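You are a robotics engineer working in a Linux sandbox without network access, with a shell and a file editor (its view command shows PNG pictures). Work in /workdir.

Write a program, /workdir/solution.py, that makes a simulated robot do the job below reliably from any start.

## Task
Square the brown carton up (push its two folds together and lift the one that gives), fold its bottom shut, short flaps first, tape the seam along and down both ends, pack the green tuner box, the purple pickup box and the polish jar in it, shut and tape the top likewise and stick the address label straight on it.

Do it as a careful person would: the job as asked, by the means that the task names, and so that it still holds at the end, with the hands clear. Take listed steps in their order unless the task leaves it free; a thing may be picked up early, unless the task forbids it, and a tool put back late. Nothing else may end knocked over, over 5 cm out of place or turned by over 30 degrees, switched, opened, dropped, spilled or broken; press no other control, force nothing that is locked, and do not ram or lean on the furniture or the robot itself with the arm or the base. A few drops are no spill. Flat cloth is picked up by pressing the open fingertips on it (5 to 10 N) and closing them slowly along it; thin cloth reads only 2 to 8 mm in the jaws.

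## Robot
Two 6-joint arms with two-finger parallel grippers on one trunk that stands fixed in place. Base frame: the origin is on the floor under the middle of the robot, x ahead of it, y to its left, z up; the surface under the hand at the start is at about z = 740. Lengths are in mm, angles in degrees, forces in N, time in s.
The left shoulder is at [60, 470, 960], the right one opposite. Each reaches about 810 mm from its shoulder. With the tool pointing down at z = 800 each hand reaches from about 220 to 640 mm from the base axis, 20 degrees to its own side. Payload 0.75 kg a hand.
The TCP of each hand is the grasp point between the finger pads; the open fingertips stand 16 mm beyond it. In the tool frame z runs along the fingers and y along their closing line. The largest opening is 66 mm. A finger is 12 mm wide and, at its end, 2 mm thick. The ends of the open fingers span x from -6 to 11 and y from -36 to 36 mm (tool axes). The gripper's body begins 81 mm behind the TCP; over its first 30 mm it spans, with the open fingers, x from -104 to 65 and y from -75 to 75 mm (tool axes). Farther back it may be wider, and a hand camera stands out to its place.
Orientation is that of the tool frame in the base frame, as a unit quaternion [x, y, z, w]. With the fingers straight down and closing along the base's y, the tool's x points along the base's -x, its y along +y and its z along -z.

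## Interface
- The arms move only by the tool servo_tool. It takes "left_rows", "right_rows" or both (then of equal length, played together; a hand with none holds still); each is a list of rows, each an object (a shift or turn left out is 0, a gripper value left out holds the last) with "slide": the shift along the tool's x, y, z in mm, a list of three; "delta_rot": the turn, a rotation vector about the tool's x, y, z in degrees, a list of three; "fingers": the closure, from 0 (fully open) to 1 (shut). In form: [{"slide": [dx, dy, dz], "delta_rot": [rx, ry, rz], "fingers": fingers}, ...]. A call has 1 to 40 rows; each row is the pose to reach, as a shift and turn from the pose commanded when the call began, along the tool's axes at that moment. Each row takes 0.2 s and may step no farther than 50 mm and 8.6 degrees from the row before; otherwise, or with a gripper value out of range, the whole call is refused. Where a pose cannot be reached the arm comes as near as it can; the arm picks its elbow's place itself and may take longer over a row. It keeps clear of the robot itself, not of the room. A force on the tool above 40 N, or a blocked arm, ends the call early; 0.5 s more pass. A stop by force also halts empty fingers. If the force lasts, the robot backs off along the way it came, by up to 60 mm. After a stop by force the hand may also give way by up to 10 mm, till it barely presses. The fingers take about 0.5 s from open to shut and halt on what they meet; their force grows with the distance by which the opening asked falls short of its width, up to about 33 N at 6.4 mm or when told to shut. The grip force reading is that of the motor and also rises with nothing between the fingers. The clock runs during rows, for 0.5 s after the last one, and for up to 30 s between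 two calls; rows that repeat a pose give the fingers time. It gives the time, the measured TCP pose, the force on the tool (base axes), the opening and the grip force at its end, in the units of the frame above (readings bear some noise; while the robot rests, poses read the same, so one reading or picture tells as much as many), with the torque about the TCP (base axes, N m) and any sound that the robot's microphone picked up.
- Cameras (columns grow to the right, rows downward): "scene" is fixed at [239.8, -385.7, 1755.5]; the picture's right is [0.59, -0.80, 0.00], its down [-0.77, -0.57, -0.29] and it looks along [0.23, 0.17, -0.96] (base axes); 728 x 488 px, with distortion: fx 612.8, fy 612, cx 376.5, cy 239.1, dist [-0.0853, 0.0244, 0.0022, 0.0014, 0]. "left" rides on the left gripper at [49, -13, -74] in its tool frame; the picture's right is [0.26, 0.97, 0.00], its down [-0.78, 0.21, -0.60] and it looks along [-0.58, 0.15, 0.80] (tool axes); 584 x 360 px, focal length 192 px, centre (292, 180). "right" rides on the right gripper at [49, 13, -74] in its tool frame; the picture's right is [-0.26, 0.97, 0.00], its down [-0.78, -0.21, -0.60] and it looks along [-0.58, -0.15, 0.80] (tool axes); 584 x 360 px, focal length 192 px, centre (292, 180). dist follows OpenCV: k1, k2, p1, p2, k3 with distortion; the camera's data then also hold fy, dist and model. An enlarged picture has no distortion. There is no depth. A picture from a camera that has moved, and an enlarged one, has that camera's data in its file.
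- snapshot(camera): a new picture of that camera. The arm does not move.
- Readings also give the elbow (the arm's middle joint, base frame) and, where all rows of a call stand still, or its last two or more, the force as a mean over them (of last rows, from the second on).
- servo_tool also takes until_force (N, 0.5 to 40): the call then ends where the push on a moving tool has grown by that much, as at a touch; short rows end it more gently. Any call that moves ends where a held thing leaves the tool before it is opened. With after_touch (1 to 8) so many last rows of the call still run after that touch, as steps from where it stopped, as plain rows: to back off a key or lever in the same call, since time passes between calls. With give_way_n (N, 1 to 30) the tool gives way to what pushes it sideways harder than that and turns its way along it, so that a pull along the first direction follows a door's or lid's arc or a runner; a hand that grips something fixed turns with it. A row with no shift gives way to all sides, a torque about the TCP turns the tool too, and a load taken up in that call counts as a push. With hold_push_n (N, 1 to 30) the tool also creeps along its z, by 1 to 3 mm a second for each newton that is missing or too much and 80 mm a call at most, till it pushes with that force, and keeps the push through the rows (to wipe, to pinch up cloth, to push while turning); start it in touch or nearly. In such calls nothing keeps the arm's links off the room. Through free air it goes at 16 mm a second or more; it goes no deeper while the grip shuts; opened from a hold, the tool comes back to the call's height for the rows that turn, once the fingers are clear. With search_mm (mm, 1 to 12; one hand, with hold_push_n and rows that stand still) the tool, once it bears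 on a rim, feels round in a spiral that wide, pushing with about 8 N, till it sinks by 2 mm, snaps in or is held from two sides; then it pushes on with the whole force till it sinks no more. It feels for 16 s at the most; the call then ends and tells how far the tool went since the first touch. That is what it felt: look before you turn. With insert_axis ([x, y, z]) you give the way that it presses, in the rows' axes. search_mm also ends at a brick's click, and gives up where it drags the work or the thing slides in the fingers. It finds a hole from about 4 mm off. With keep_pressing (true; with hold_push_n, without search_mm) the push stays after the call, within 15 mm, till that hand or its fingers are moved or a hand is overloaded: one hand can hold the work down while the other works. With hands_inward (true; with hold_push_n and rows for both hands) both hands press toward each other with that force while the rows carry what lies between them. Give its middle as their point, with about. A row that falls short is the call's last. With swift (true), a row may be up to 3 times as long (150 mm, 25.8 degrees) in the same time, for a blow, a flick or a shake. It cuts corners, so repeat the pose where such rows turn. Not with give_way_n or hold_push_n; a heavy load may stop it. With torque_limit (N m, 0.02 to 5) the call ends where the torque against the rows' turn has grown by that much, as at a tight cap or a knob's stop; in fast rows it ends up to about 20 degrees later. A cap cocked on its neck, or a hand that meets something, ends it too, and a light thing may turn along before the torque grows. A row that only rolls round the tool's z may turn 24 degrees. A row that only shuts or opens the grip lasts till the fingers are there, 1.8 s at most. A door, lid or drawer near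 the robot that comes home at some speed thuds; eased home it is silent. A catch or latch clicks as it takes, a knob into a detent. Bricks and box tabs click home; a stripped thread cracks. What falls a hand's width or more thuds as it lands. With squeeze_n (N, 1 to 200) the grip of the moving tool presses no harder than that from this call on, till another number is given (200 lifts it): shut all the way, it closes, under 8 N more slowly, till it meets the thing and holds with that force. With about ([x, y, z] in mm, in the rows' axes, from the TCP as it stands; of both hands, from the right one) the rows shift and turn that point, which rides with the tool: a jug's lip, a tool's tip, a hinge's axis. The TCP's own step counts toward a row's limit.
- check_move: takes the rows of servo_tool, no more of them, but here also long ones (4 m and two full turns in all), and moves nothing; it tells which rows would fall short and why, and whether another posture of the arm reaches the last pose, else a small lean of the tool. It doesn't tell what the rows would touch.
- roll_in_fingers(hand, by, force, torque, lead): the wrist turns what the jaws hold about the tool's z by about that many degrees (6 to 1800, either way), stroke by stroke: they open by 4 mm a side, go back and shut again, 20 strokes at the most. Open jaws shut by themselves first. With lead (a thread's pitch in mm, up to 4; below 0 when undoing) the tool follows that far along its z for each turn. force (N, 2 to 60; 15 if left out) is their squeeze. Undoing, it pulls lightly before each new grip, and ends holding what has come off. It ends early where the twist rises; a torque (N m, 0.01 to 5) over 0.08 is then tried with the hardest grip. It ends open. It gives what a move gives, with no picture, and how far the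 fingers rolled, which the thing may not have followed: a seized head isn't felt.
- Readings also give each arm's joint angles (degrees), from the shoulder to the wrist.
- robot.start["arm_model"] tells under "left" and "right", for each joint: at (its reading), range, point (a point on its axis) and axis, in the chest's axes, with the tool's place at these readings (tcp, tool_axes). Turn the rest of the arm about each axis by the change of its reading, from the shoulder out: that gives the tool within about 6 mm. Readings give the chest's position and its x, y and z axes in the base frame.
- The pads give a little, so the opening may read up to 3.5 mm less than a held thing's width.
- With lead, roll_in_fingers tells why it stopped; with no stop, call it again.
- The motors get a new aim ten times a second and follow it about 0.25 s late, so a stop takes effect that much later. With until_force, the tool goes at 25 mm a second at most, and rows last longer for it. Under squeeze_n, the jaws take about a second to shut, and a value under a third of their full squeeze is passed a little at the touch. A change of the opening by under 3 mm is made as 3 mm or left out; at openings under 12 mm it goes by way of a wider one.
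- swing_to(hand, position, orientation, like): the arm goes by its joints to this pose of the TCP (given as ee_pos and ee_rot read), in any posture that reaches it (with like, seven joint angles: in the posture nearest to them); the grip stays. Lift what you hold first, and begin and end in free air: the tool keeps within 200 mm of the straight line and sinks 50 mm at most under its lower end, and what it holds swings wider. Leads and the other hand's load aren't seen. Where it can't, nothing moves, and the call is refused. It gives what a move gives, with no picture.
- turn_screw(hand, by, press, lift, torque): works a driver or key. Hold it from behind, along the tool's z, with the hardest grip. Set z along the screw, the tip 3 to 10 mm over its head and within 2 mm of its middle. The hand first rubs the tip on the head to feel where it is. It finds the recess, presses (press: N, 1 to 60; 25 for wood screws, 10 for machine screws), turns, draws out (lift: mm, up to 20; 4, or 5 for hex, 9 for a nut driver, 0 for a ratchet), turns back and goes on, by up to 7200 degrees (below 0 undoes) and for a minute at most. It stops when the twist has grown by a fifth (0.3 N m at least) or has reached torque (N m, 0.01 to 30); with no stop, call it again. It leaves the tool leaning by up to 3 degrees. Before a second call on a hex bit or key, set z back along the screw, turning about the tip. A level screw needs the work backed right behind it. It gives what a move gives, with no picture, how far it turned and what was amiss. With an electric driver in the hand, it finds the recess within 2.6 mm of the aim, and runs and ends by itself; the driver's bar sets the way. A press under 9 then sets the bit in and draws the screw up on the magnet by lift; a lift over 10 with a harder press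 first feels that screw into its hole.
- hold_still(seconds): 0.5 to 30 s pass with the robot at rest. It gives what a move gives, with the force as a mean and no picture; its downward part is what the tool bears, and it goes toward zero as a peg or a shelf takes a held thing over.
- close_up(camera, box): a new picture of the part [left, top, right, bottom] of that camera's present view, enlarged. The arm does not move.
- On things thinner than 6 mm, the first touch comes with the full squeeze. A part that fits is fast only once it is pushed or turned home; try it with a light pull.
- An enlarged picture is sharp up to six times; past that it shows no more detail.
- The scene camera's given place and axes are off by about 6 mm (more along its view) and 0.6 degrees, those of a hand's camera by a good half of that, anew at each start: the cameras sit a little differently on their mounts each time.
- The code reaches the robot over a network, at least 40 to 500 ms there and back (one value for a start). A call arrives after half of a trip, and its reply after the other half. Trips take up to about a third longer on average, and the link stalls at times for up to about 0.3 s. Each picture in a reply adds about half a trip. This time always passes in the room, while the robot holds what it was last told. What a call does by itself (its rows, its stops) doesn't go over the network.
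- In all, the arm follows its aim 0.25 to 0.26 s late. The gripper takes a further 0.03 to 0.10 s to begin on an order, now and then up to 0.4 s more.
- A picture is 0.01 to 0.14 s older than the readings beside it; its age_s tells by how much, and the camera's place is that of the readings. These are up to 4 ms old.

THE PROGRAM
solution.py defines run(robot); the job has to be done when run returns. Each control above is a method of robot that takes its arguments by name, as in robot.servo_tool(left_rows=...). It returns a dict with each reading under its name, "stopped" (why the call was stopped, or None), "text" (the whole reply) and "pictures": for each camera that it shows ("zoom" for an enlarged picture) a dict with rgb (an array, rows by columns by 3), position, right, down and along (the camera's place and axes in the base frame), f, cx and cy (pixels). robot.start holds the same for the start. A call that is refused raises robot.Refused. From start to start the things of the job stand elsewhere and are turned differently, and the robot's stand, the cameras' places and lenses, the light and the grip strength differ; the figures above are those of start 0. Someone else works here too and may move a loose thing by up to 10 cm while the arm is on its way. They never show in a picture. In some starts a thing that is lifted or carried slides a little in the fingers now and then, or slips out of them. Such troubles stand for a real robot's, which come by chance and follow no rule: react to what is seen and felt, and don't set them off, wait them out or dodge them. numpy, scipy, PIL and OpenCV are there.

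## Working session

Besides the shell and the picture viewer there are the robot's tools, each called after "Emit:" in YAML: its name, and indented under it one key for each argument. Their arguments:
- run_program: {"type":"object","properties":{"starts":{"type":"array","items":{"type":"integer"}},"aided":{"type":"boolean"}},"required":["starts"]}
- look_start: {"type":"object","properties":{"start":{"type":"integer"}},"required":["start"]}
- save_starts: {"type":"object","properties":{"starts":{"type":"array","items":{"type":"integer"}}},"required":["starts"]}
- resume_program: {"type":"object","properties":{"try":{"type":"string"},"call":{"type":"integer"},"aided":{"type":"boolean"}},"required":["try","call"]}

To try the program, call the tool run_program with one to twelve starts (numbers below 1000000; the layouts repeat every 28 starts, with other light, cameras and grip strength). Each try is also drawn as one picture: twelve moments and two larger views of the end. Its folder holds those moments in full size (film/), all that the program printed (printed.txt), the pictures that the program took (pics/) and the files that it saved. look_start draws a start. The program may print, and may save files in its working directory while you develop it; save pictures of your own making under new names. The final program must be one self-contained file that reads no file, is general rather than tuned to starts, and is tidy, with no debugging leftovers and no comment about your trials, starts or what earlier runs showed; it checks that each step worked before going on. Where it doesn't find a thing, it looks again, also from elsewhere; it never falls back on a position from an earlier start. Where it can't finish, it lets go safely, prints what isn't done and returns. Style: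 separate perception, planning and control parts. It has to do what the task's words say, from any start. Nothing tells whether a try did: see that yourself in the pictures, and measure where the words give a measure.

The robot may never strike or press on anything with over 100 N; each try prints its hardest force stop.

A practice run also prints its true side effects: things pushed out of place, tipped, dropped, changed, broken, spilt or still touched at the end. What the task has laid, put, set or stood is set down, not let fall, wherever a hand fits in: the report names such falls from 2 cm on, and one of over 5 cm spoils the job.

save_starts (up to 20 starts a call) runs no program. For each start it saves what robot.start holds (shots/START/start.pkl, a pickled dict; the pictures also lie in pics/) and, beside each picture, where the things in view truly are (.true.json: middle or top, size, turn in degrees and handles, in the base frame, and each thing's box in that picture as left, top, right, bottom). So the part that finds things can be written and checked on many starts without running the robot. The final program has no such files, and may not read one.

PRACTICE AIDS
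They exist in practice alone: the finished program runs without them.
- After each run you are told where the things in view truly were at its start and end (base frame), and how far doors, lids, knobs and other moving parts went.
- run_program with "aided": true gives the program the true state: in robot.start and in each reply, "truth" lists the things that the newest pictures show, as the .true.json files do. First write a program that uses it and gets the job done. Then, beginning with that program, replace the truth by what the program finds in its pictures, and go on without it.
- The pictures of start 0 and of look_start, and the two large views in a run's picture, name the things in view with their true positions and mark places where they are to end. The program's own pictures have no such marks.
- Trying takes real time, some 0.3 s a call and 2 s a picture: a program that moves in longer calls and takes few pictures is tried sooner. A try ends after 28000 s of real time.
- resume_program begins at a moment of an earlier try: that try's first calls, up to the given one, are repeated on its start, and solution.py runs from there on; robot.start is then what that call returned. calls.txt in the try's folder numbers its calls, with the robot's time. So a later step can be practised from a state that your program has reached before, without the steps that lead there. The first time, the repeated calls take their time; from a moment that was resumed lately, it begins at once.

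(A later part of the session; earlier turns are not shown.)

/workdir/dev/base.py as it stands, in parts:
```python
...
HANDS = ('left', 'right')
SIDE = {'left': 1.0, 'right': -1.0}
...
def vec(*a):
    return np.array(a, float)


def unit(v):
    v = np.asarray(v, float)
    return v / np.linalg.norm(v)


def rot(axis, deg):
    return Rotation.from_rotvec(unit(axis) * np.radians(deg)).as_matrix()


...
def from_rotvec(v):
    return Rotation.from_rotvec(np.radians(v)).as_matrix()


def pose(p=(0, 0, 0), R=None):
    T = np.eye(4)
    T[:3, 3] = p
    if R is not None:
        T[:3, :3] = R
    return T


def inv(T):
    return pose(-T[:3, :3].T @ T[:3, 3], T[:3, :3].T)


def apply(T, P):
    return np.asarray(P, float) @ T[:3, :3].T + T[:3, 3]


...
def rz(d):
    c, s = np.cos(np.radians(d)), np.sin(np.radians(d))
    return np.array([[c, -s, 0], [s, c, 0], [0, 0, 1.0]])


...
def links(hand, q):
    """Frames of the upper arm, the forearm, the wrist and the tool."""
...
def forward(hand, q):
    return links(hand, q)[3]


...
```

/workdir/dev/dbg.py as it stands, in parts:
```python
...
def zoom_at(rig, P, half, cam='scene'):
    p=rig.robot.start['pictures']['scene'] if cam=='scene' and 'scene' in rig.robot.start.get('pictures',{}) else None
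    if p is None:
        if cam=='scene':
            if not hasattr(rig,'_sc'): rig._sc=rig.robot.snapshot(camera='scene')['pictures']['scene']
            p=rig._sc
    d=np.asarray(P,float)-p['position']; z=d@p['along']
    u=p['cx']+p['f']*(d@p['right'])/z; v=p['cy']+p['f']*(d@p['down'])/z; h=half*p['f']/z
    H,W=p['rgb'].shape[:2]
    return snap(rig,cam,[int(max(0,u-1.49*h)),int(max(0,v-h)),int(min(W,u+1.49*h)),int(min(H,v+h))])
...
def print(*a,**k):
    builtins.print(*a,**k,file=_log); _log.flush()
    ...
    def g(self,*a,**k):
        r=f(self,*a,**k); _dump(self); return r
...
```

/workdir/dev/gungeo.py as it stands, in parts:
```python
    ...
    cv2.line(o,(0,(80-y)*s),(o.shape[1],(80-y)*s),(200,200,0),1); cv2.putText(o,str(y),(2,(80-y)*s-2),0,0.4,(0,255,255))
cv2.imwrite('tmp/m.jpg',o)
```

Emit:
run_program:
  starts: [4,11,2]
  aided: true

```text
start 4: the program ran to its end; ended at 270 s after 178 calls; force stops 0; side effects: none; picture: runs/017_start4/film.png
truly, at the start (base frame, mm): brown carton middle [445.0, -115.0, 742.0], turned -90.0 degrees; green tuner box middle [444.0, 108.0, 757.0], turned 102.0 degrees; brown carton inside top [400.0, -115.0, 828.0], turned -90.0 degrees; purple pickup box middle [332.0, 126.0, 759.0], turned 155.0 degrees; polish jar middle [353.0, 249.0, 761.0], turned -56.0 degrees; address label middle [516.0, 125.0, 815.0], turned -90.0 degrees; label feeder middle [576.0, 125.0, 777.0], turned -90.0 degrees; brown carton left bottom flap middle [355.0, -80.0, 749.0], turned to 0.0 degrees (shut 90.0, open 0.0); brown carton front bottom flap middle [351.0, -115.0, 742.0], turned to 0.0 degrees (shut 90.0, open 0.0); brown carton back bottom flap middle [351.0, -285.0, 752.0], turned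 to 0.0 degrees (shut 90.0, open 0.0); brown carton left wall middle [445.0, -80.0, 749.0], turned to 2.0 degrees (shut 90.0, open 0.0); brown carton back wall middle [445.0, -285.0, 752.0], turned to 178.0 degrees (shut 90.0, open 0.0); brown carton right bottom flap middle [355.0, -320.0, 745.0], turned to -0.0 degrees (shut 90.0, open 0.0); brown carton right wall middle [445.0, -320.0, 745.0], turned to 2.0 degrees (shut 90.0, open 0.0); brown carton left top flap middle [535.0, -80.0, 749.0], turned to 0.0 degrees (shut 90.0, open 0.0); brown carton front top flap middle [539.0, -115.0, 742.0], turned to 0.0 degrees (shut 90.0, open 0.0)
truly, at the end (base frame, mm): green tuner box middle [444.0, 108.0, 757.0], turned 102.0 degrees; brown carton inside top [400.0, -115.0, 828.0], turned -90.0 degrees; purple pickup box middle [332.0, 126.0, 759.0], turned 155.0 degrees; polish jar middle [353.0, 249.0, 761.0], turned -56.0 degrees; address label middle [516.0, 125.0, 815.0], turned -90.0 degrees; red tape gun middle [464.0, -541.0, 769.0], turned 10.0 degrees; brown carton right bottom flap middle [355.0, -320.0, 745.0], turned to -0.0 degrees (shut 90.0, open 0.0); brown carton back bottom flap middle [351.0, -285.0, 752.0], turned to 0.0 degrees (shut 90.0, open 0.0); brown carton right wall middle [445.0, -320.0, 745.0], turned to 2.0 degrees (shut 90.0, open 0.0); brown carton back wall middle [445.0, -285.0, 752.0], turned to 178.0 degrees (shut 90.0, open 0.0); brown carton right top flap middle [535.0, -320.0, 745.0], turned to -0.0 degrees (shut 90.0, open 0.0); brown carton back top flap middle [539.0, -285.0, 752.0], turned to 0.0 degrees (shut 90.0, open 0.0); label feeder middle [576.0, 125.0, 777.0], turned -90.0 degrees
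truly, parts that move: brown carton left bottom flap turns from 90 (shut) to 0 (open) degrees: 0 at the start, 0 to 0 on the way, 0 at the end; brown carton front bottom flap turns from 90 (shut) to 0 (open) degrees: 0 at the start, 0 to 0 on the way, 0 at the end; brown carton back bottom flap turns from 90 (shut) to 0 (open) degrees: 0 at the start, 0 to 0 on the way, 0 at the end; brown carton left wall turns from 90 (shut) to 0 (open) degrees: 2 at the start, 2 to 2 on the way, 2 at the end; brown carton back wall turns from 90 (shut) to 0 (open) degrees: 178 at the start, 178 to 178 on the way, 178 at the end; brown carton right bottom flap turns from 90 (shut) to 0 (open) degrees: -0 at the start, -0 to -0 on the way, -0 at the end; brown carton right wall turns from 90 (shut) to 0 (open) degrees: 2 at the start, 2 to 2 on the way, 2 at the end; brown carton left top flap turns from 90 (shut) to 0 (open) degrees: 0 at the start, 0 to 0 on the way, 0 at the end

start 11: the program ran to its end; ended at 262 s after 178 calls; force stops 0; side effects: none; picture: runs/017_start11/film.png
truly, at the start (base frame, mm): brown carton middle [445.0, -15.0, 742.0], turned -90.0 degrees; green tuner box middle [423.0, 272.0, 757.0], turned 80.0 degrees; brown carton inside top [400.0, -15.0, 828.0], turned -90.0 degrees; purple pickup box middle [306.0, 156.0, 759.0], turned -14.0 degrees; polish jar middle [314.0, 400.0, 761.0], turned 41.0 degrees; address label middle [516.0, 225.0, 815.0], turned -90.0 degrees; brown carton left bottom flap middle [355.0, 20.0, 749.0], turned to 0.0 degrees (shut 90.0, open 0.0); brown carton front bottom flap middle [351.0, -15.0, 742.0], turned to 0.0 degrees (shut 90.0, open 0.0); brown carton left wall middle [445.0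, 20.0, 749.0], turned to 2.0 degrees (shut 90.0, open 0.0); brown carton back bottom flap middle [351.0, -185.0, 752.0], turned to 0.0 degrees (shut 90.0, open 0.0); label feeder middle [576.0, 225.0, 777.0], turned -90.0 degrees; brown carton back wall middle [445.0, -185.0, 752.0], turned to 178.0 degrees (shut 90.0, open 0.0); brown carton left top flap middle [535.0, 20.0, 749.0], turned to 0.0 degrees (shut 90.0, open 0.0); brown carton front top flap middle [539.0, -15.0, 742.0], turned to 0.0 degrees (shut 90.0, open 0.0); brown carton back top flap middle [539.0, -185.0, 752.0], turned to 0.0 degrees (shut 90.0, open 0.0)
truly, at the end (base frame, mm): green tuner box middle [423.0, 272.0, 757.0], turned 80.0 degrees; brown carton inside top [400.0, -15.0, 828.0], turned -90.0 degrees; purple pickup box middle [306.0, 156.0, 759.0], turned -14.0 degrees; polish jar middle [314.0, 400.0, 761.0], turned 41.0 degrees; address label middle [516.0, 225.0, 815.0], turned -90.0 degrees; red tape gun middle [464.0, -441.0, 769.0], turned 10.0 degrees; label feeder middle [576.0, 225.0, 777.0], turned -90.0 degrees; brown carton right bottom flap middle [355.0, -220.0, 745.0], turned to -0.0 degrees (shut 90.0, open 0.0); brown carton right wall middle [445.0, -220.0, 745.0], turned to 2.0 degrees (shut 90.0, open 0.0); brown carton back bottom flap middle [351.0, -185.0, 752.0], turned to 0.0 degrees (shut 90.0, open 0.0); brown carton left bottom flap middle [355.0, 20.0, 749.0], turned to 0.0 degrees (shut 90.0, open 0.0); brown carton back wall middle [445.0, -185.0, 752.0], turned to 178.0 degrees (shut 90.0, open 0.0); brown carton left wall middle [445.0, 20.0, 749.0], turned to 2.0 degrees (shut 90.0, open 0.0); brown carton front bottom flap middle [351.0,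 -15.0, 742.0], turned to 0.0 degrees (shut 90.0, open 0.0); brown carton back top flap middle [539.0, -185.0, 752.0], turned to 0.0 degrees (shut 90.0, open 0.0)
truly, parts that move: brown carton left bottom flap turns from 90 (shut) to 0 (open) degrees: 0 at the start, 0 to 0 on the way, 0 at the end; brown carton front bottom flap turns from 90 (shut) to 0 (open) degrees: 0 at the start, 0 to 0 on the way, 0 at the end; brown carton left wall turns from 90 (shut) to 0 (open) degrees: 2 at the start, 2 to 2 on the way, 2 at the end; brown carton back bottom flap turns from 90 (shut) to 0 (open) degrees: 0 at the start, 0 to 0 on the way, 0 at the end; brown carton back wall turns from 90 (shut) to 0 (open) degrees: 178 at the start, 178 to 178 on the way, 178 at the end; brown carton left top flap turns from 90 (shut) to 0 (open) degrees: 0 at the start, 0 to 0 on the way, 0 at the end; brown carton front top flap turns from 90 (shut) to 0 (open) degrees: 0 at the start, 0 to 0 on the way, 0 at the end; brown carton back top flap turns from 90 (shut) to 0 (open) degrees: 0 at the start, 0 to 0 on the way, 0 at the end

start 2: the program ran to its end; ended at 238 s after 178 calls; force stops 0; side effects: none; picture: runs/017_start2/film.png
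truly, at the start (base frame, mm): brown carton middle [445.0, -165.0, 742.0], turned -90.0 degrees; green tuner box middle [472.0, 33.0, 757.0], turned -90.0 degrees; brown carton inside top [400.0, -165.0, 828.0], turned -90.0 degrees; purple pickup box middle [332.0, 174.0, 759.0], turned 177.0 degrees; polish jar middle [329.0, 263.0, 761.0], turned 124.0 degrees; address label middle [516.0, 75.0, 815.0], turned -90.0 degrees; brown carton left bottom flap middle [355.0, -130.0, 749.0], turned to 0.0 degrees (shut 90.0, open 0.0); brown carton front bottom flap middle [351.0, -165.0, 742.0], turned to 0.0 degrees (shut 90.0, open 0.0); label feeder middle [576.0, 75.0, 777.0], turned -90.0 degrees; brown carton left wall middle [445.0, -130.0, 749.0], turned to 2.0 degrees (shut 90.0, open 0.0); brown carton back bottom flap middle [351.0, -335.0, 752.0], turned to 0.0 degrees (shut 90.0, open 0.0); brown carton left top flap middle [535.0, -130.0, 749.0], turned to 0.0 degrees (shut 90.0, open 0.0); brown carton front top flap middle [539.0, -165.0, 742.0], turned to 0.0 degrees (shut 90.0, open 0.0); brown carton back wall middle [445.0, -335.0, 752.0], turned to 178.0 degrees (shut 90.0, open 0.0); brown carton back top flap middle [539.0, -335.0, 752.0], turned to 0.0 degrees (shut 90.0, open 0.0)
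truly, at the end (base frame, mm): brown carton middle [445.0, -165.0, 742.0], turned -90.0 degrees; green tuner box middle [472.0, 33.0, 757.0], turned -90.0 degrees; brown carton inside top [400.0, -165.0, 828.0], turned -90.0 degrees; purple pickup box middle [332.0, 174.0, 759.0], turned 177.0 degrees; polish jar middle [329.0, 263.0, 761.0], turned 124.0 degrees; address label middle [516.0, 75.0, 815.0], turned -90.0 degrees; brown carton back bottom flap middle [351.0, -335.0, 752.0], turned to 0.0 degrees (shut 90.0, open 0.0); red tape gun middle [464.0, -591.0, 769.0], turned 10.0 degrees; brown carton back wall middle [445.0, -335.0, 752.0], turned to 178.0 degrees (shut 90.0, open 0.0); brown carton back top flap middle [539.0, -335.0, 752.0], turned to 0.0 degrees (shut 90.0, open 0.0); brown carton front bottom flap middle [351.0, -165.0, 742.0], turned to 0.0 degrees (shut 90.0, open 0.0); label feeder middle [576.0, 75.0, 777.0], turned -90.0 degrees; brown carton left bottom flap middle [355.0, -130.0, 749.0], turned to 0.0 degrees (shut 90.0, open 0.0); brown carton left wall middle [445.0, -130.0, 749.0], turned to 2.0 degrees (shut 90.0, open 0.0)
truly, parts that move: brown carton left bottom flap turns from 90 (shut) to 0 (open) degrees: 0 at the start, 0 to 0 on the way, 0 at the end; brown carton front bottom flap turns from 90 (shut) to 0 (open) degrees: 0 at the start, 0 to 0 on the way, 0 at the end; brown carton left wall turns from 90 (shut) to 0 (open) degrees: 2 at the start, 2 to 2 on the way, 2 at the end; brown carton back bottom flap turns from 90 (shut) to 0 (open) degrees: 0 at the start, 0 to 0 on the way, 0 at the end; brown carton left top flap turns from 90 (shut) to 0 (open) degrees: 0 at the start, 0 to 0 on the way, 0 at the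 end; brown carton front top flap turns from 90 (shut) to 0 (open) degrees: 0 at the start, 0 to 0 on the way, 0 at the end; brown carton back wall turns from 90 (shut) to 0 (open) degrees: 178 at the start, 178 to 178 on the way, 178 at the end; brown carton back top flap turns from 90 (shut) to 0 (open) degrees: 0 at the start, 0 to 0 on the way, 0 at the end
```

```bash
cd /workdir; ls runs | tail -4; ls runs/*017* 
```

```text
016_start4
017_start11
017_start2
017_start4
runs/017_start11:
cal.pkl
calls.txt
film
film.png
log.txt
pics
printed.txt
solution.py
states.pkl

runs/017_start2:
cal.pkl
calls.txt
film
film.png
log.txt
pics
printed.txt
solution.py
states.pkl

runs/017_start4:
cal.pkl
calls.txt
film
film.png
log.txt
pics
printed.txt
solution.py
states.pkl
```

```bash
cd /workdir; cat > dev/fitj.py <<'E'
import pickle,glob
exec(open('/workdir/dev/base.py').read())
np.set_printoptions(precision=2,suppress=True,linewidth=200)
def axes(h,q):
    up,fo,wr,to=links(h,q); s=SIDE[h]
    base=rz(-s*q[0])
    A=[-s*Z,base[:,1],base[:,1],-s*fo[:3,2],wr[:3,1],-s*to[:3,2]]
    O=[up[:3,3],up[:3,3],fo[:3,3],wr[:3,3],wr[:3,3],to[:3,3]]
    return np.array(A),np.array(O),(up,fo,wr,to)
def jac(h,q):
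    A,O,L=axes(h,q); p=L[3][:3,3]
    return np.vstack([np.cross(A,p-O).T/1000,A.T])
def grav(h,q):
    A,O,(up,fo,wr,to)=axes(h,q)
    M=[(1,0.79,apply(up,(20,0,205))),(2,0.32,apply(fo,(0,0,105))),(2,0.41,apply(fo,(0,0,250))),(4,0.115,apply(wr,(0,0,46))),(5,0.6,apply(to,(-5,0,-90)))]
    t=np.zeros(6)
    for k,m,c in M:
        for j in range(k+1): t[j]+=A[j]@np.cross((c-O[j])/1000,-9.81*m*Z)
    return t
if __name__=='__main__':
  for f in sorted(glob.glob('runs/017*/cal.pkl')):
    D=pickle.load(open(f,'rb')); print(f)
    for h in HANDS:
        d=[x for x in D if x['h']==h and x['kind'] in('slow','fast','far')]
        E=np.array([x['qc']-x['q'] for x in d]); S=np.array([x['q']-x['qprev'] for x in d]); G=np.array([grav(h,x['q']) for x in d])
        Tau=np.array([jac(h,x['q']).T@np.r_[x['F'],x['M']] for x in d])
        for j in range(6):
            m=np.abs(S[:,j])>0.25; s=np.sign(S[m,j]); g=G[m,j]
            A=np.c_[np.ones(m.sum()),g,s,s*np.abs(g)]
            c=np.linalg.lstsq(A,E[m,j],rcond=None)[0]
            B=np.c_[E[:,j],G[:,j],np.ones(len(E))]; k=np.linalg.lstsq(B,Tau[:,j],rcond=None)[0]
            print(h[0],j+1,'n',m.sum(),'off,g,fr,fr*g',c,'rms %.2f'%np.std(A@c-E[m,j]),'G range',np.array([g.min(),g.max()]),'| tau=',k,'rms %.2f'%np.std(B@k-Tau[:,j]))
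E
python3 dev/fitj.py
```

```text
runs/017_start11/cal.pkl
l 1 n 64 off,g,fr,fr*g [1.87 0.   0.36 0.  ] rms 6.66 G range [0. 0.] | tau= [-0.    0.    0.06] rms 0.90
l 2 n 51 off,g,fr,fr*g [ 1.7  -0.38 -0.07  0.18] rms 1.83 G range [5.24 8.56] | tau= [-0.22  0.22 -1.25] rms 1.84
l 3 n 59 off,g,fr,fr*g [ 57.25 -16.27  -4.02   1.2 ] rms 4.83 G range [3.13 3.67] | tau= [-0.01 -1.77  6.29] rms 3.20
l 4 n 62 off,g,fr,fr*g [ 0.5  29.1  -4.49 35.47] rms 15.22 G range [-0.39  0.27] | tau= [0.   0.33 0.  ] rms 0.37
l 5 n 61 off,g,fr,fr*g [ -2.66   9.97   2.29 -12.  ] rms 3.93 G range [-0.08  0.26] | tau= [-0.02 -2.7   0.3 ] rms 2.20
l 6 n 63 off,g,fr,fr*g [  -0.72 -231.48   -0.06   43.05] rms 5.42 G range [-0.01  0.02] | tau= [-0.   -0.74  0.  ] rms 0.05
r 1 n 62 off,g,fr,fr*g [0.41 0.   0.16 0.  ] rms 0.29 G range [0. 0.] | tau= [-0.23  0.   -0.01] rms 0.71
r 2 n 57 off,g,fr,fr*g [ 0.18 -0.1   0.64  0.06] rms 0.39 G range [1.56 8.05] | tau= [-0.59  0.09 -0.19] rms 1.01
r 3 n 60 off,g,fr,fr*g [ 0.4  -0.17  0.98 -0.19] rms 0.27 G range [2.52 3.42] | tau= [-3.68  0.57 -2.04] rms 1.68
r 4 n 61 off,g,fr,fr*g [-0.47  0.84  0.18  0.19] rms 0.26 G range [-0.45  0.22] | tau= [-0.08  0.55 -0.01] rms 0.34
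r 5 n 62 off,g,fr,fr*g [-0.2   0.16  0.3  -0.13] rms 0.27 G range [-0.44  0.12] | tau= [-0.29  0.57  0.  ] rms 1.59
r 6 n 63 off,g,fr,fr*g [ 0.49 14.53  0.14  4.68] rms 0.37 G range [-0.01  0.02] | tau= [-0.03  1.31  0.01] rms 0.04
runs/017_start2/cal.pkl
l 1 n 62 off,g,fr,fr*g [0.02 0.   0.17 0.  ] rms 0.09 G range [0. 0.] | tau= [-0.64  0.    0.17] rms 0.89
l 2 n 51 off,g,fr,fr*g [ 1.64 -0.32  1.62 -0.08] rms 0.69 G range [5.2  8.51] | tau= [-0.83  0.05 -0.16] rms 1.85
l 3 n 59 off,g,fr,fr*g [ 8.8  -2.51 -2.36  0.82] rms 0.67 G range [3.14 3.68] | tau= [-2.28 -8.04 28.51] rms 2.87
l 4 n 60 off,g,fr,fr*g [ 0.18  0.46  0.28 -0.17] rms 0.18 G range [-0.37  0.32] | tau= [-0.05  0.49  0.04] rms 0.37
l 5 n 64 off,g,fr,fr*g [-0.22  0.74  0.32  0.26] rms 0.36 G range [-0.07  0.27] | tau= [-0.02 -3.96  0.67] rms 2.31
l 6 n 64 off,g,fr,fr*g [-0.   -3.98  0.14  8.59] rms 0.27 G range [-0.01  0.02] | tau= [-0.05 -0.72  0.  ] rms 0.05
r 1 n 61 off,g,fr,fr*g [0.22 0.   0.15 0.  ] rms 0.17 G range [0. 0.] | tau= [-0.37  0.   -0.  ] rms 0.71
r 2 n 55 off,g,fr,fr*g [ 0.19 -0.13  0.61  0.08] rms 0.19 G range [1.58 8.1 ] | tau= [-0.68  0.04 -0.09] rms 0.99
r 3 n 58 off,g,fr,fr*g [-1.09  0.33  1.1  -0.21] rms 0.27 G range [2.53 3.42] | tau= [-3.59  2.05 -6.46] rms 1.74
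r 4 n 60 off,g,fr,fr*g [-0.27  0.94  0.23  0.05] rms 0.23 G range [-0.45  0.22] | tau= [-0.15  0.51 -0.01] rms 0.36
r 5 n 62 off,g,fr,fr*g [-0.06  0.05  0.17  0.4 ] rms 0.19 G range [-0.44  0.12] | tau= [-1.11  0.23 -0.05] rms 1.63
r 6 n 63 off,g,fr,fr*g [ 0.23 16.63  0.19  3.77] rms 0.26 G range [-0.01  0.02] | tau= [-0.06  1.23  0.01] rms 0.04
runs/017_start4/cal.pkl
l 1 n 62 off,g,fr,fr*g [-0.06  0.    0.17  0.  ] rms 0.13 G range [0. 0.] | tau= [-0.67  0.    0.08] rms 0.71
l 2 n 56 off,g,fr,fr*g [ 1.01 -0.22  1.41 -0.07] rms 0.63 G range [5.17 8.57] | tau= [-0.68  0.05 -0.22] rms 1.37
l 3 n 62 off,g,fr,fr*g [10.54 -3.03 -0.7   0.3 ] rms 0.80 G range [3.13 3.68] | tau= [-1.17 -5.51 19.37] rms 2.42
l 4 n 60 off,g,fr,fr*g [ 0.42  0.48  0.32 -0.49] rms 0.20 G range [-0.37  0.32] | tau= [0.01 0.35 0.02] rms 0.32
l 5 n 63 off,g,fr,fr*g [-0.04  0.29  0.18  0.02] rms 0.43 G range [-0.07  0.27] | tau= [ 0.04 -4.89  0.69] rms 1.80
l 6 n 63 off,g,fr,fr*g [-0.17 -1.8   0.11  8.3 ] rms 0.31 G range [-0.01  0.02] | tau= [-0.02 -1.05 -0.  ] rms 0.04
r 1 n 61 off,g,fr,fr*g [0.24 0.   0.17 0.  ] rms 0.22 G range [0. 0.] | tau= [-0.6   0.    0.05] rms 0.81
r 2 n 55 off,g,fr,fr*g [ 0.34 -0.17  0.72  0.07] rms 0.36 G range [1.56 8.1 ] | tau= [-0.68  0.09 -0.24] rms 1.22
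r 3 n 55 off,g,fr,fr*g [-1.72  0.53  0.86 -0.11] rms 0.36 G range [2.53 3.41] | tau= [ -3.41   3.48 -10.8 ] rms 2.13
r 4 n 59 off,g,fr,fr*g [-0.23  0.94  0.25 -0.  ] rms 0.20 G range [-0.45  0.22] | tau= [-0.07  0.57  0.02] rms 0.43
r 5 n 62 off,g,fr,fr*g [-0.14 -0.22  0.25  0.06] rms 0.22 G range [-0.44  0.12] | tau= [-1.17  0.13 -0.07] rms 1.87
r 6 n 62 off,g,fr,fr*g [ 0.22 14.12  0.19  5.82] rms 0.28 G range [-0.01  0.02] | tau= [-0.05  0.85  0.01] rms 0.04
```

```bash
cd /workdir; python3 - <<'E'
__name__='x'
exec(open('/workdir/dev/fitj.py').read())
np.set_printoptions(precision=1,suppress=True,linewidth=220)
D=pickle.load(open('runs/017_start2/cal.pkl','rb'))
for h in HANDS:
  for x in [x for x in D if x['h']==h][:23]:
    print(h[0],x['kind'][:4],x['q'].round().astype(int),'mv',np.sign(np.round(x['q']-x['qprev'],1)).astype(int),'e',x['qc']-x['q'],'G',grav(h,x['q'])[1:3],'F',x['F'],np.array(x['M'])*10)
E
```

```text
l far [ 35  14 104  35  46 -55] mv [ 1  1 -1  1 -1 -1] e [ 0.2  0.7 -0.4  0.1 -0.4 -0.3] G [5.7 3.3] F [-8.7  7.3  0.6] [ 1.6  2.3 -1.5]
l slow [ 34  16 102  34  48 -54] mv [-1  1 -1 -1  1  1] e [-0.1  0.7 -0.6 -0.4  0.3  0.5] G [5.8 3.3] F [-12.5   7.4  -0.3] [-1.4 -1.9  1.8]
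l slow [ 36  14 105  37  44 -56] mv [ 1 -1  1  1 -1 -1] e [ 0.1 -1.3  0.5  0.2 -0.3 -0.3] G [5.7 3.3] F [12.  -7.1 -1.5] [ 1.8  2.2 -1.8]
l fast [ 34  14 105  35  44 -58] mv [-1 -1  1 -1  1 -1] e [-0.2 -0.5  0.4 -0.6  0.   0. ] G [5.6 3.3] F [ 6.8 -5.9 -0.2] [-1.2 -1.6  2.3]
l fast [ 36  15 102  37  47 -53] mv [ 1  1 -1  1  1  1] e [ 0.2  0.7 -0.5  0.2  0.2  0.5] G [5.8 3.3] F [-9.7  7.9 -1.9] [ 0.3 -3.   0.8]
l far [55 43 43 27 97 12] mv [ 1  1 -1 -1  1  1] e [ 0.1  0.7 -0.8  0.1  0.4  0.1] G [8.1 3.4] F [-13.4  20.9  -7. ] [-2.3 -1.   0.6]
l slow [54 45 44 26 95 14] mv [-1  1  1 -1 -1  1] e [-0.1  0.3  0.7  0.  -0.4  0.2] G [8.2 3.4] F [-1.6  2.1  2.6] [ 0.2  1.5 -0.6]
l slow [57 44 41 28 99 10] mv [ 1 -1 -1  1  1 -1] e [ 0.1 -1.9 -0.6  0.5  0.3 -0.1] G [8.2 3.4] F [-1.8  2.3 -7.4] [-1.8 -2.6  1.7]
l fast [ 57  44  43  25 100  14] mv [-1  1  1 -1  1  1] e [-0.2 -0.   1.1  0.1 -0.4 -0. ] G [8.2 3.4] F [ 5.  -8.3  5. ] [ 1.1  2.3 -1.2]
l fast [54 44 40 29 96 11] mv [-1 -1 -1  1 -1 -1] e [-0.1 -2.   0.3  0.4 -0.8 -0.4] G [8.2 3.4] F [-3.3  4.7 -6.4] [ 2.9  0.4 -1.2]
l far [59 25 62  1 79 -5] mv [ 1 -1  1 -1 -1 -1] e [ 0.1 -1.6  0.3 -0.3 -0.  -0. ] G [7.  3.6] F [ 10.9 -17.7   6.2] [2.  2.  0.1]
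l slow [58 25 64 -2 81 -3] mv [-1  0  1 -1  1  1] e [-0.2  0.4 -0.1  0.   0.6  0.1] G [7.  3.6] F [ 2.5 -4.7  3.9] [-2.  -0.2 -0.4]
l slow [60 23 60  2 77 -6] mv [ 1 -1 -1  1 -1 -1] e [ 0.  -1.5 -0.8  0.4 -0.2 -0.1] G [6.9 3.7] F [-0.5  0.9 -5.8] [3.3 0.8 0.3]
l fast [57 23 64  2 80 -6] mv [-1  1  1 -1  1  1] e [-0.2 -0.6  0.6  0.1  0.3  0.2] G [6.8 3.6] F [  6.9 -10.6   3.2] [-2.9 -1.  -0.4]
l fast [62 24 60 -1 78 -3] mv [ 1  1 -1 -1 -1  1] e [ 0.1  0.5 -0.3  0.1 -0.7 -0. ] G [6.9 3.7] F [-9.2 15.1 -6.2] [ 2.6  2.  -0.7]
l stil [62 24 60 -1 78 -3] mv [ 1  1 -1  0  0  0] e [-0.   0.4  0.1  0.1 -0.7 -0. ] G [7.  3.7] F [-7.4 15.1 -6. ] [ 2.   2.  -0.5]
l far [ 66  25  71 -12  73   6] mv [ 1  1  1 -1 -1  1] e [ 0.1  0.4  0.8  0.1 -0.5  0.4] G [7.  3.6] F [ 1.8 -3.2  5.9] [2.5 1.8 0.7]
l slow [67 27 71 -9 72  7] mv [ 1  1 -1  1 -1  1] e [ 0.2  0.6 -0.4  0.4 -0.3  0.3] G [7.1 3.6] F [-7.3 14.9 -2.7] [ 3.2 -0.1  0.1]
l slow [ 65  26  73 -14  74   5] mv [-1 -1  1 -1  1 -1] e [-0.2 -1.8  0.7 -0.2  0.1 -0.1] G [7.  3.5] F [  7.3 -17.5   0.6] [-3.1  0.   0.1]
l fast [ 64  26  73 -14  74   7] mv [-1  0  1  1  1  1] e [-0.2 -1.2  0.6  0.4  0.1  0.3] G [7.  3.5] F [  6.3 -14.2   1.9] [-2.2 -2.  -1.1]
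l fast [ 68  27  71 -10  71   4] mv [ 1  1 -1  1 -1 -1] e [ 0.2  0.4 -0.3  0.5 -0.6 -0.2] G [7.1 3.6] F [-5.8 15.8 -2.8] [3.  0.5 0.8]
l far [ 39  39  40  24 106 -34] mv [-1  1 -1  1  1 -1] e [-0.   0.6 -0.7  0.3  0.4 -0.1] G [7.8 3.3] F [-18.4  15.5  -8.2] [-0.5 -2.4  1.8]
l slow [ 37  39  38  22 104 -36] mv [-1 -1 -1 -1 -1 -1] e [ 0.  -0.8 -0.7 -0.3 -0.1 -0.2] G [7.8 3.3] F [-8.6  6.  -7.2] [ 0.5  2.2 -0.6]
r far [ 36  -2 110   6  71  32] mv [ 1  1 -1  1 -1  1] e [ 0.4  1.  -0.6 -0.1 -0.3  0.3] G [4.1 3.3] F [-6.7 -5.6 -1.7] [-2.6  1.8  0.6]
r slow [ 34  -2 108   8  72  31] mv [-1  1 -1  1  1 -1] e [-0.  -0.7 -0.5 -0.1  0.1  0. ] G [4.1 3.3] F [-1.  -0.4 -6.4] [ 0.6 -2.8 -0.3]
r slow [ 39  -1 111   4  69  33] mv [ 1  1  1 -1 -1  1] e [ 0.4  0.8  0.3 -0.5  0.   0.4] G [4.2 3.3] F [1.4 0.8 5.3] [-0.7  2.8 -0.2]
r fast [ 39  -2 108   7  72  33] mv [-1 -1 -1  1  1  1] e [ 0.  -0.9 -0.7 -0.1  0.3  0.5] G [4.2 3.4] F [ 0.3  0.9 -6.9] [ 0.8 -2.6 -0.2]
r fast [ 35  -1 111   4  69  30] mv [-1  1  1 -1 -1 -1] e [-0.1  0.7  0.4 -0.4 -0.  -0.2] G [4.2 3.3] F [0.5 0.6 5.3] [-1.3  3.2 -0.6]
r far [  6  12  86  42 113  18] mv [-1  1 -1  1  1 -1] e [ 0.1  0.5 -0.8 -0.1  0.4 -0. ] G [5.3 3.1] F [-12.4  -0.2  -3.9] [-1.2 -2.1 -1.9]
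r slow [  8  12  86  41 115  19] mv [ 1 -1  1 -1  1  1] e [ 0.6 -1.3  0.  -0.6  0.3  0.6] G [5.2 3.1] F [13.2  2.1  0.7] [ 1.3 -2.5 -1.8]
r slow [  4  15  85  45 112  16] mv [-1  1 -1  1 -1 -1] e [ 0.1  0.3 -0.4 -0.3 -0.6  0. ] G [5.5 3.1] F [-11.6  -1.   -2.9] [-1.1  2.4  2. ]
r fast [  7  15  84  42 112  19] mv [ 1  1 -1 -1 -1  1] e [ 0.5 -0.5 -0.8 -0.5 -0.1  0.7] G [5.5 3.1] F [-4.5 -1.5 -4.1] [1.  1.2 1.1]
r fast [  5  12  87  44 115  16] mv [-1 -1  1  1  1 -1] e [ 0.2 -1.5  0.1 -0.1  0.3  0.3] G [5.3 3.1] F [13.   3.   0.5] [-1.9 -2.4 -2.1]
r far [ 20  -9 133  34  52 -20] mv [ 1 -1  1 -1 -1 -1] e [ 0.4 -0.8  0.4 -0.7 -0.4  0.3] G [3. 3.] F [10.5  2.3 -1.3] [0.7 2.6 0.5]
r slow [ 17  -8 132  35  54 -22] mv [-1  1 -1  1  1 -1] e [ 0.1  0.7 -0.6 -0.6  0.2  0.7] G [3.1 3. ] F [-8.2 -2.  -2. ] [-1.1 -2.4 -1.4]
r slow [ 22 -11 134  33  50 -20] mv [ 1 -1  1 -1 -1  1] e [ 0.4 -1.   0.4 -1.  -0.6  0.9] G [2.9 3.1] F [10.1  2.9 -1. ] [0.9 3.1 1.2]
r fast [ 18  -8 133  33  54 -22] mv [-1  1 -1  0  1 -1] e [ 0.   0.6 -0.5 -1.   0.1  0.9] G [3.1 2.9] F [-8.8 -0.6 -0.2] [ 0.1 -2.2 -1.4]
r fast [ 22 -12 134  35  50 -19] mv [ 1 -1  1  1 -1  1] e [ 0.1 -0.8  0.3 -0.4 -0.2  0.6] G [2.9 3.1] F [ 9.3  1.9 -0.7] [-1.1  2.   2.3]
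r stil [ 22 -12 134  35  50 -19] mv [ 0 -1  1  0 -1  0] e [ 0.1 -0.7  0.1 -0.4  0.   0.6] G [2.9 3.1] F [ 9.6  2.2 -0.7] [-0.8  1.6  2.1]
r far [ 10 -25 136  10  61 -50] mv [-1 -1  1 -1  1 -1] e [ 0.3 -0.9  0.2 -1.2  0.   0.5] G [1.8 3.3] F [ 7.6  3.1 -0.6] [ 1.  -2.4 -0.8]
r slow [ 13 -28 136  11  63 -49] mv [ 1 -1 -1  1  1  1] e [ 0.5 -0.7 -0.6 -0.4  0.3  0.8] G [1.6 3.4] F [ 1.8 -0.1 -7.5] [-0.3 -3.1  0.2]
r slow [  8 -24 137   8  60 -52] mv [-1  1  1 -1 -1 -1] e [ 0.2  0.5  0.4 -1.1 -0.3  0.4] G [1.8 3.3] F [-0.4  1.4  6.3] [ 0.2  3.2 -0.3]
r fast [ 11 -27 136   8  60 -50] mv [ 1 -1 -1 -1  0  1] e [ 0.7 -0.8 -0.5 -1.   0.2  0.9] G [1.7 3.4] F [ 2.7 -0.7 -5.7] [-0.4 -0.1  0.3]
r fast [  9 -25 138  12  62 -52] mv [-1  1  1  1  1 -1] e [ 0.3  0.8  0.2 -0.8  0.4  0.8] G [1.7 3.3] F [-0.1  2.4  3.7] [-0.7 -2.8 -0.9]
r far [ 14   8  90  20 104 -32] mv [ 1  1 -1  1  1  1] e [ 0.5  0.7 -0.9 -0.2  0.5  0.4] G [5.  3.2] F [-10.4  -3.2  -4.4] [-0.4 -2.9 -0.2]
r slow [ 16  10  91  21 105 -33] mv [ 1  1  1  1  1 -1] e [ 0.4  0.7  0.3 -0.1  0.4  0. ] G [5.1 3.1] F [ 1.  -0.9  3.2] [-0.9 -3.1 -1.2]
```

```bash
cd /workdir; cat > dev/viewcal.py <<'E'
import sys
__name__='x'
exec(open('/workdir/dev/fitj.py').read())
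D=pickle.load(open(sys.argv[1],'rb')); y0=float(sys.argv[2])
ims=[]
for x in [x for x in D if 'pic' in x][::4][:9]:
    p=x['pic']; im=cv2.cvtColor(np.asarray(p['rgb']),cv2.COLOR_RGB2BGR).copy()
    R=np.array([p['right'],p['down'],p['along']])
    P=np.array([[309,y0+120,747],[581,y0+120,747],[581,y0-290,753],[309,y0-290,753]])
    Q=(P-p['position'])@R.T; uv=Q[:,:2]/Q[:,2:]*p['f']+[p['cx'],p['cy']]
    cv2.polylines(im,[uv.astype(np.int32)],True,(0,255,0),1); cv2.putText(im,x['h'],(5,20),0,0.6,(0,255,255)); ims.append(im)
cv2.imwrite('tmp/m.jpg',np.vstack([np.hstack(ims[i:i+3]) for i in (0,3,6)]))
print({k:v for k,v in p.items() if k!='rgb'})
E
python3 dev/viewcal.py runs/017_start2/cal.pkl -165
```

```text
{'position': array([ 297.2, -231.4, 1140.1]), 'right': array([-0.95,  0.29, -0.12]), 'down': array([0.24, 0.92, 0.31]), 'along': array([ 0.2 ,  0.27, -0.94]), 'f': 191.8, 'cx': 292.0, 'cy': 180.0, 'age_s': 0.028}
```

View /workdir/tmp/m.jpg

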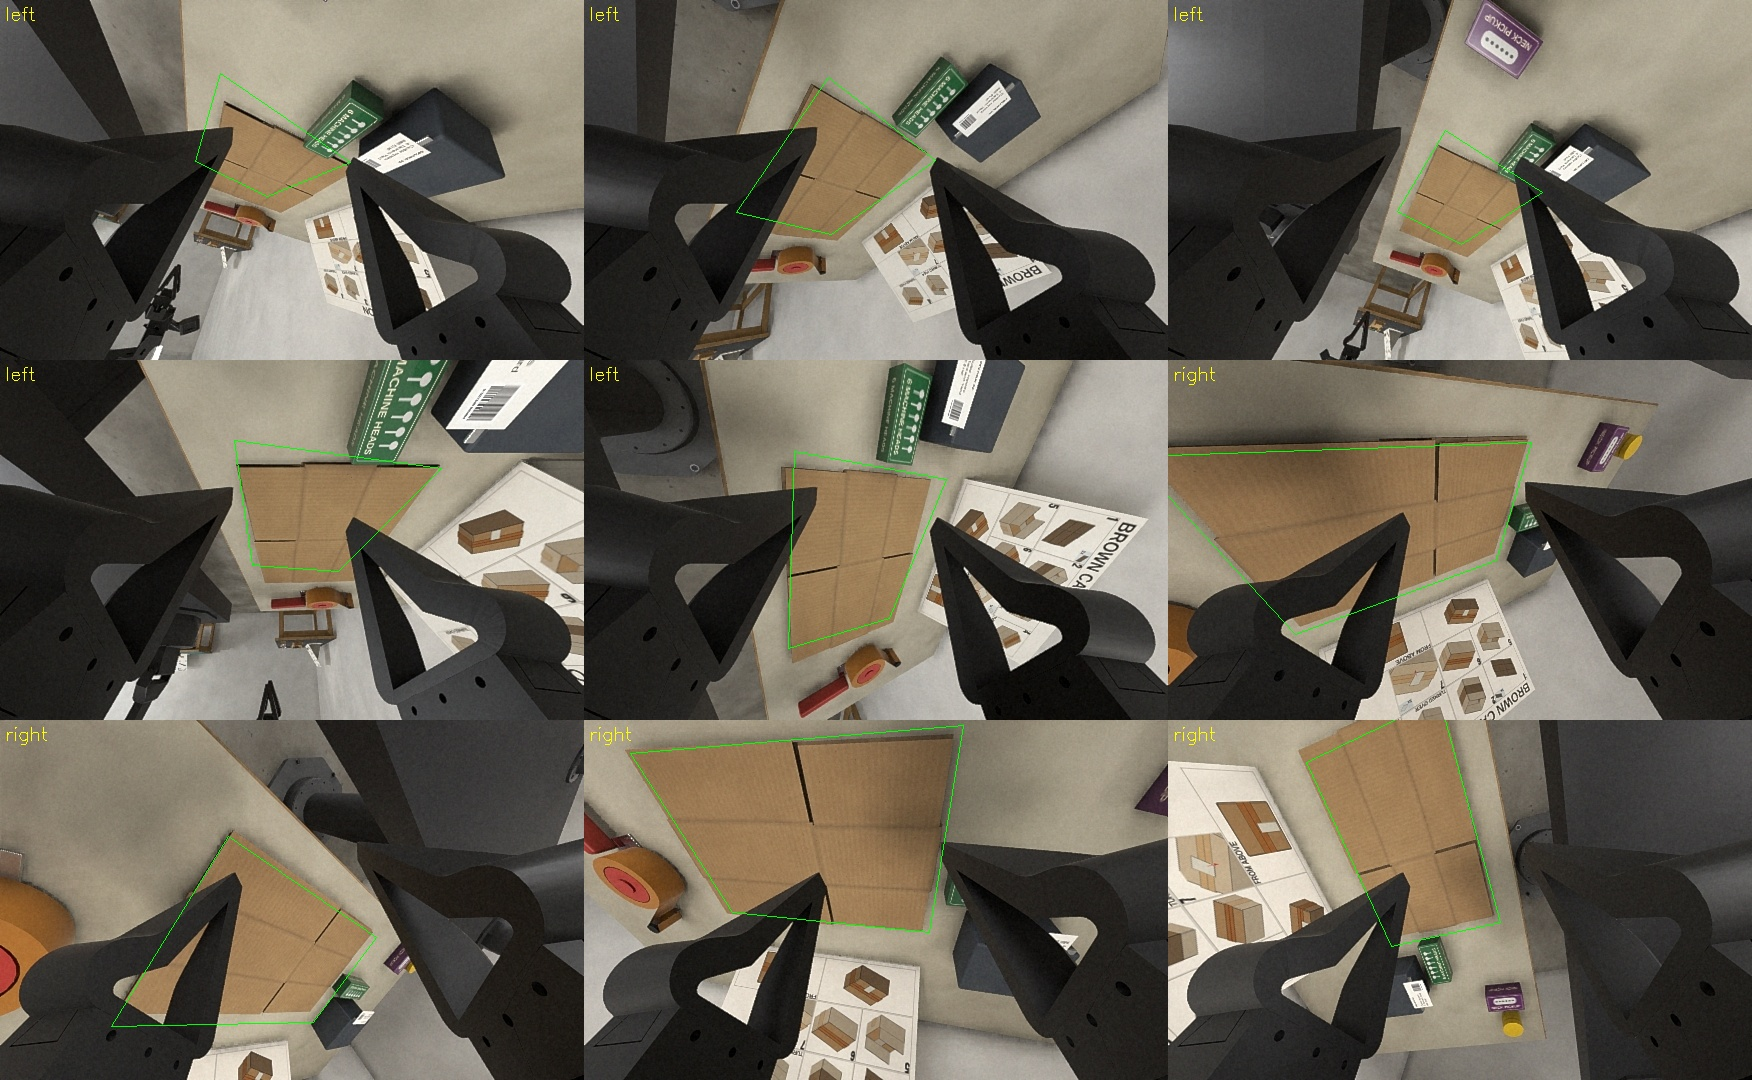

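```bash
cd /workdir; cat > dev/fitcam.py <<'E'
import sys
__name__='x'
exec(open('/workdir/dev/fitj.py').read())
from scipy.ndimage import map_coordinates
def brown(rgb):
    f=cv2.GaussianBlur(rgb.astype(np.float32),(0,0),0.8)+4
    return np.log(f[...,0]/f[...,2]), f.mean(2)
def outline(y0,eye):
    x0,x1=445-136.5,445+136.5
    prof=[(y0+120,743.5,747),(y0-50,740,753.3),(y0-290,746,753.3)]
    segs=[]
    for x,n in((x0,-1),(x1,1)):
        low=(eye[0]-x)*n>0
        if low: segs+=[((x,y0+120,740),(x,y0-120,740),(n,0,0)),((x-4*n,y0-120,740),(x-4*n,y0-290,746),(n,0,0))]
        else: segs+=[((x,y0-50,753.3),(x,y0-290,753.3),(n,0,0))]
    segs.append(((x0,y0+120,740 if eye[1]>y0+120 else 747),(x1,y0+120,740 if eye[1]>y0+120 else 747),(0,1,0)))
    segs.append(((x0,y0-290,746 if eye[1]<y0-290 else 753.3),(x1,y0-290,746 if eye[1]<y0-290 else 753.3),(0,-1,0)))
    P=[];D=[];N=[]
    for a,b,n in segs:
        a,b=vec(*a),vec(*b); k=int(np.linalg.norm(b-a)/5)
        for t in (np.arange(k)+.5)/k: P.append(a+(b-a)*t); D.append(unit(b-a)); N.append(n)
    return np.array(P),np.array(D),np.array(N,float)
def proj(p,T,P):
    Q=apply(inv(T),P); return Q[:,:2]/np.maximum(Q[:,2:],1)*p['f']+[p['cx'],p['cy']]
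def camT(p):
    R=np.array([p['right'],p['down'],p['along']]).T; u,_,v=np.linalg.svd(R); return pose(p['position'],u@v)
def match(p,T,P,D,N,W,img):
    c,I=img; uv=proj(p,T,P); d=proj(p,T,P+D)-uv; n=np.c_[d[:,1],-d[:,0]]; n/=np.linalg.norm(n,axis=1)[:,None]+1e-9
    n*=np.sign(((proj(p,T,P+N)-uv)*n).sum(1))[:,None]
    s=np.arange(-W-4,W+4.01,0.5); S=uv[:,None]+s[None,:,None]*n[:,None]
    C=map_coordinates(c,[S[...,1]-.5,S[...,0]-.5],order=1,cval=np.nan); L=map_coordinates(I,[S[...,1]-.5,S[...,0]-.5],order=1,cval=0)
    g=C[:,5:-11]-C[:,11:-5]; ins=C[:,:-16]; out=C[:,16:]
    ok=(ins>0.48)&(ins<0.95)&(out<0.42)&(L[:,16:]>62)&(L[:,:-16]>55)
    g=np.where(ok,np.nan_to_num(g),0); k=g.argmax(1); good=g.max(1)>0.12
    return uv+s[8:-8][k][:,None]*n,n,good
if 1:
  out=[]
  for f,y0 in (('runs/017_start2',-165),('runs/017_start4',-115),('runs/017_start11',-15)):
    for x in [x for x in pickle.load(open(f+'/cal.pkl','rb')) if 'pic' in x]:
        p=x['pic']; T0=camT(p); img=brown(np.asarray(p['rgb'])); P,D,N=outline(y0,T0[:3,3]); a=np.zeros(6)
        Tq=lambda a: pose(T0[:3,3]+a[3:],from_rotvec(a[:3])@T0[:3,:3])
        for W in (30,20,10,5,3):
            m,n,good=match(p,Tq(a),P,D,N,W,img)
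            r=least_squares(lambda a: np.r_[((proj(p,Tq(a),P[good])-m[good])*n[good]).sum(1),a[:3]/10,a[3:]/(1 if W>15 else 15)],a,loss='cauchy',f_scale=W/4); a=r.x
        x.update(run=f,P=P[good],m=m[good],n=n[good],a=a,T0=T0); x['pic']={k:v for k,v in p.items() if k!='rgb'}; out.append(x)
        Tt=forward(x['h'],x['q']); E=Tq(a)@inv(T0)
        if f.endswith('t2'): print(x['h'][0],x['q'].round().astype(int),'n',good.sum(),'rms %.2f'%np.sqrt(np.mean(r.fun[:-6]**2)),'rot(tool)',(Tt[:3,:3].T@a[:3]).round(1),'dTCP',(apply(E,Tt[:3,3])-Tt[:3,3]).round(0),'dcam',a[3:].round())
  pickle.dump(out,open('tmp/camfit.pkl','wb'))
E
python3 dev/fitcam.py
```

```text
l [ 35  14 104  35  46 -55] n 146 rms 0.86 rot(tool) [-0.   4.3  7.2] dTCP [-7. 10. -4.] dcam [ 0. 11.  0.]
l [55 43 43 27 97 12] n 184 rms 0.63 rot(tool) [-4.1  1.2  3.4] dTCP [ 3.  9. -8.] dcam [ 2.  7. -7.]
l [59 25 62  1 79 -5] n 171 rms 0.60 rot(tool) [-4.   2.1  5.1] dTCP [ 2.  8. -1.] dcam [ 2.  7. -0.]
l [62 24 60 -1 78 -3] n 182 rms 0.64 rot(tool) [-4.   1.8  5.1] dTCP [ 2.  9. -3.] dcam [ 1.  8. -3.]
l [ 66  25  71 -12  73   6] n 156 rms 0.61 rot(tool) [-4.5  1.4  5.6] dTCP [2. 6. 4.] dcam [1. 5. 4.]
l [ 39  39  40  24 106 -34] n 186 rms 0.41 rot(tool) [-2.7  4.6  3.2] dTCP [ 4.  6. -5.] dcam [ 5.  1. -1.]
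l [ 49  23  82   3  59 -34] n 184 rms 0.48 rot(tool) [-1.8  3.8  6.2] dTCP [ 1.  7. -1.] dcam [4. 5. 3.]
l [ 51  21  81   4  57 -36] n 195 rms 0.63 rot(tool) [-1.7  3.4  6.7] dTCP [ 3.  8. -5.] dcam [ 6.  6. -1.]
l [ 43   9  86  16  81 -34] n 186 rms 0.34 rot(tool) [-2.6  4.2  5. ] dTCP [ 3. 11. -4.] dcam [ 6.  8. -0.]
l [ 44  24  91  34  54 -49] n 199 rms 0.85 rot(tool) [-0.4  4.4  6.7] dTCP [-3. 10. -8.] dcam [ 3.  9. -4.]
l [ 70  32  74 -25  59  -1] n 194 rms 1.00 rot(tool) [-3.7  0.9  5.7] dTCP [ 3.  4. -4.] dcam [ 3.  4. -4.]
l [ 70  32  74 -27  58   0] n 183 rms 1.05 rot(tool) [-3.6  1.   6.1] dTCP [ 2.  4. -0.] dcam [ 3.  4. -0.]
l [ 49  27  84  19  51 -58] n 160 rms 0.79 rot(tool) [0.2 4.6 7.1] dTCP [ 2. 12.  1.] dcam [7. 8. 7.]
l [44 40 63 29 65  0] n 157 rms 0.92 rot(tool) [-3.7  2.5  6. ] dTCP [-2.  6. -8.] dcam [ 0.  6. -7.]
l [ 48  51  18  36 110  11] n 171 rms 0.33 rot(tool) [-4.   3.1  1.4] dTCP [  0.  12. -22.] dcam [  1.   8. -18.]
l [ 49  51  17  38 112  10] n 166 rms 0.31 rot(tool) [-3.9  1.9  2.2] dTCP [  4.  11. -13.] dcam [  3.   8. -10.]
l [ 72  48  39 -26  92 -18] n 208 rms 0.92 rot(tool) [-3.8  2.1  3.1] dTCP [ 2.  7. -0.] dcam [-0.  5. -1.]
r [ 36  -2 110   6  71  32] n 168 rms 0.64 rot(tool) [-2.1  0.8 -1.7] dTCP [ 3. -6.  9.] dcam [  4. -10.  10.]
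r [  6  12  86  42 113  18] n 127 rms 0.72 rot(tool) [-2.  -0.7 -2.2] dTCP [  2. -11.   6.] dcam [ -1. -14.   5.]
r [ 20  -9 133  34  52 -20] n 187 rms 1.04 rot(tool) [-1.1 -1.  -1. ] dTCP [ 3. -9.  6.] dcam [  3. -11.   5.]
r [ 22 -12 134  35  50 -19] n 178 rms 0.98 rot(tool) [-1.1 -0.9 -0.9] dTCP [  3. -10.   7.] dcam [  3. -11.   6.]
r [ 10 -25 136  10  61 -50] n 176 rms 1.12 rot(tool) [-0.4 -2.2 -1.5] dTCP [ 4. -8.  4.] dcam [  4. -11.   1.]
r [ 14   8  90  20 104 -32] n 166 rms 1.15 rot(tool) [-0.9 -2.6 -2. ] dTCP [ 2. -9.  5.] dcam [  1. -13.   2.]
r [ -4   8 116  14  84 -69] n 148 rms 0.94 rot(tool) [ 0.6 -2.4 -1.6] dTCP [ 3. -6.  1.] dcam [ 1. -9. -1.]
r [ -6   6 118  12  83 -68] n 184 rms 0.61 rot(tool) [-0.  -1.9 -2. ] dTCP [ 9. -7.  1.] dcam [  8. -10.  -1.]
r [-26  -6 115  40  97 -28] n 208 rms 0.62 rot(tool) [-1.  -1.  -1.7] dTCP [  8. -12.   1.] dcam [  6. -13.  -1.]
r [  0  34  73  20 110 -73] n 149 rms 2.07 rot(tool) [ 1.1 -2.5 -1.7] dTCP [ 3. -2.  1.] dcam [-0. -4. -1.]
r [53 36 60 -8 93 42] n 167 rms 0.90 rot(tool) [-0.7  0.3 -1.4] dTCP [-3.  5.  3.] dcam [-2.  3.  4.]
r [52 37 61 -7 91 41] n 163 rms 0.99 rot(tool) [-0.8  0.2 -1.3] dTCP [-2.  5.  4.] dcam [-2.  3.  4.]
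r [  2   0 106  34  85 -30] n 155 rms 1.18 rot(tool) [-1.3 -2.4 -1.3] dTCP [  2. -13.   3.] dcam [ -1. -15.  -0.]
r [ 10   7  92  28 106 -23] n 162 rms 1.24 rot(tool) [-0.9 -1.8 -1.8] dTCP [ 3. -3.  4.] dcam [ 2. -6.  2.]
r [ 54  10  81 -12 102 -38] n 154 rms 0.47 rot(tool) [-5.1 -3.5 -3.9] dTCP [ 30. -14.  24.] dcam [ 40. -20.  23.]
r [ 52  10  81 -13 104 -36] n 190 rms 0.94 rot(tool) [-4.3 -3.3 -3.8] dTCP [ 26. -14.  21.] dcam [ 35. -20.  21.]
r [ 67  41  49 -15  96  61] n 191 rms 0.94 rot(tool) [ 1.2  0.5 -2. ] dTCP [ -3.   7. -14.] dcam [ -3.   7. -14.]
```

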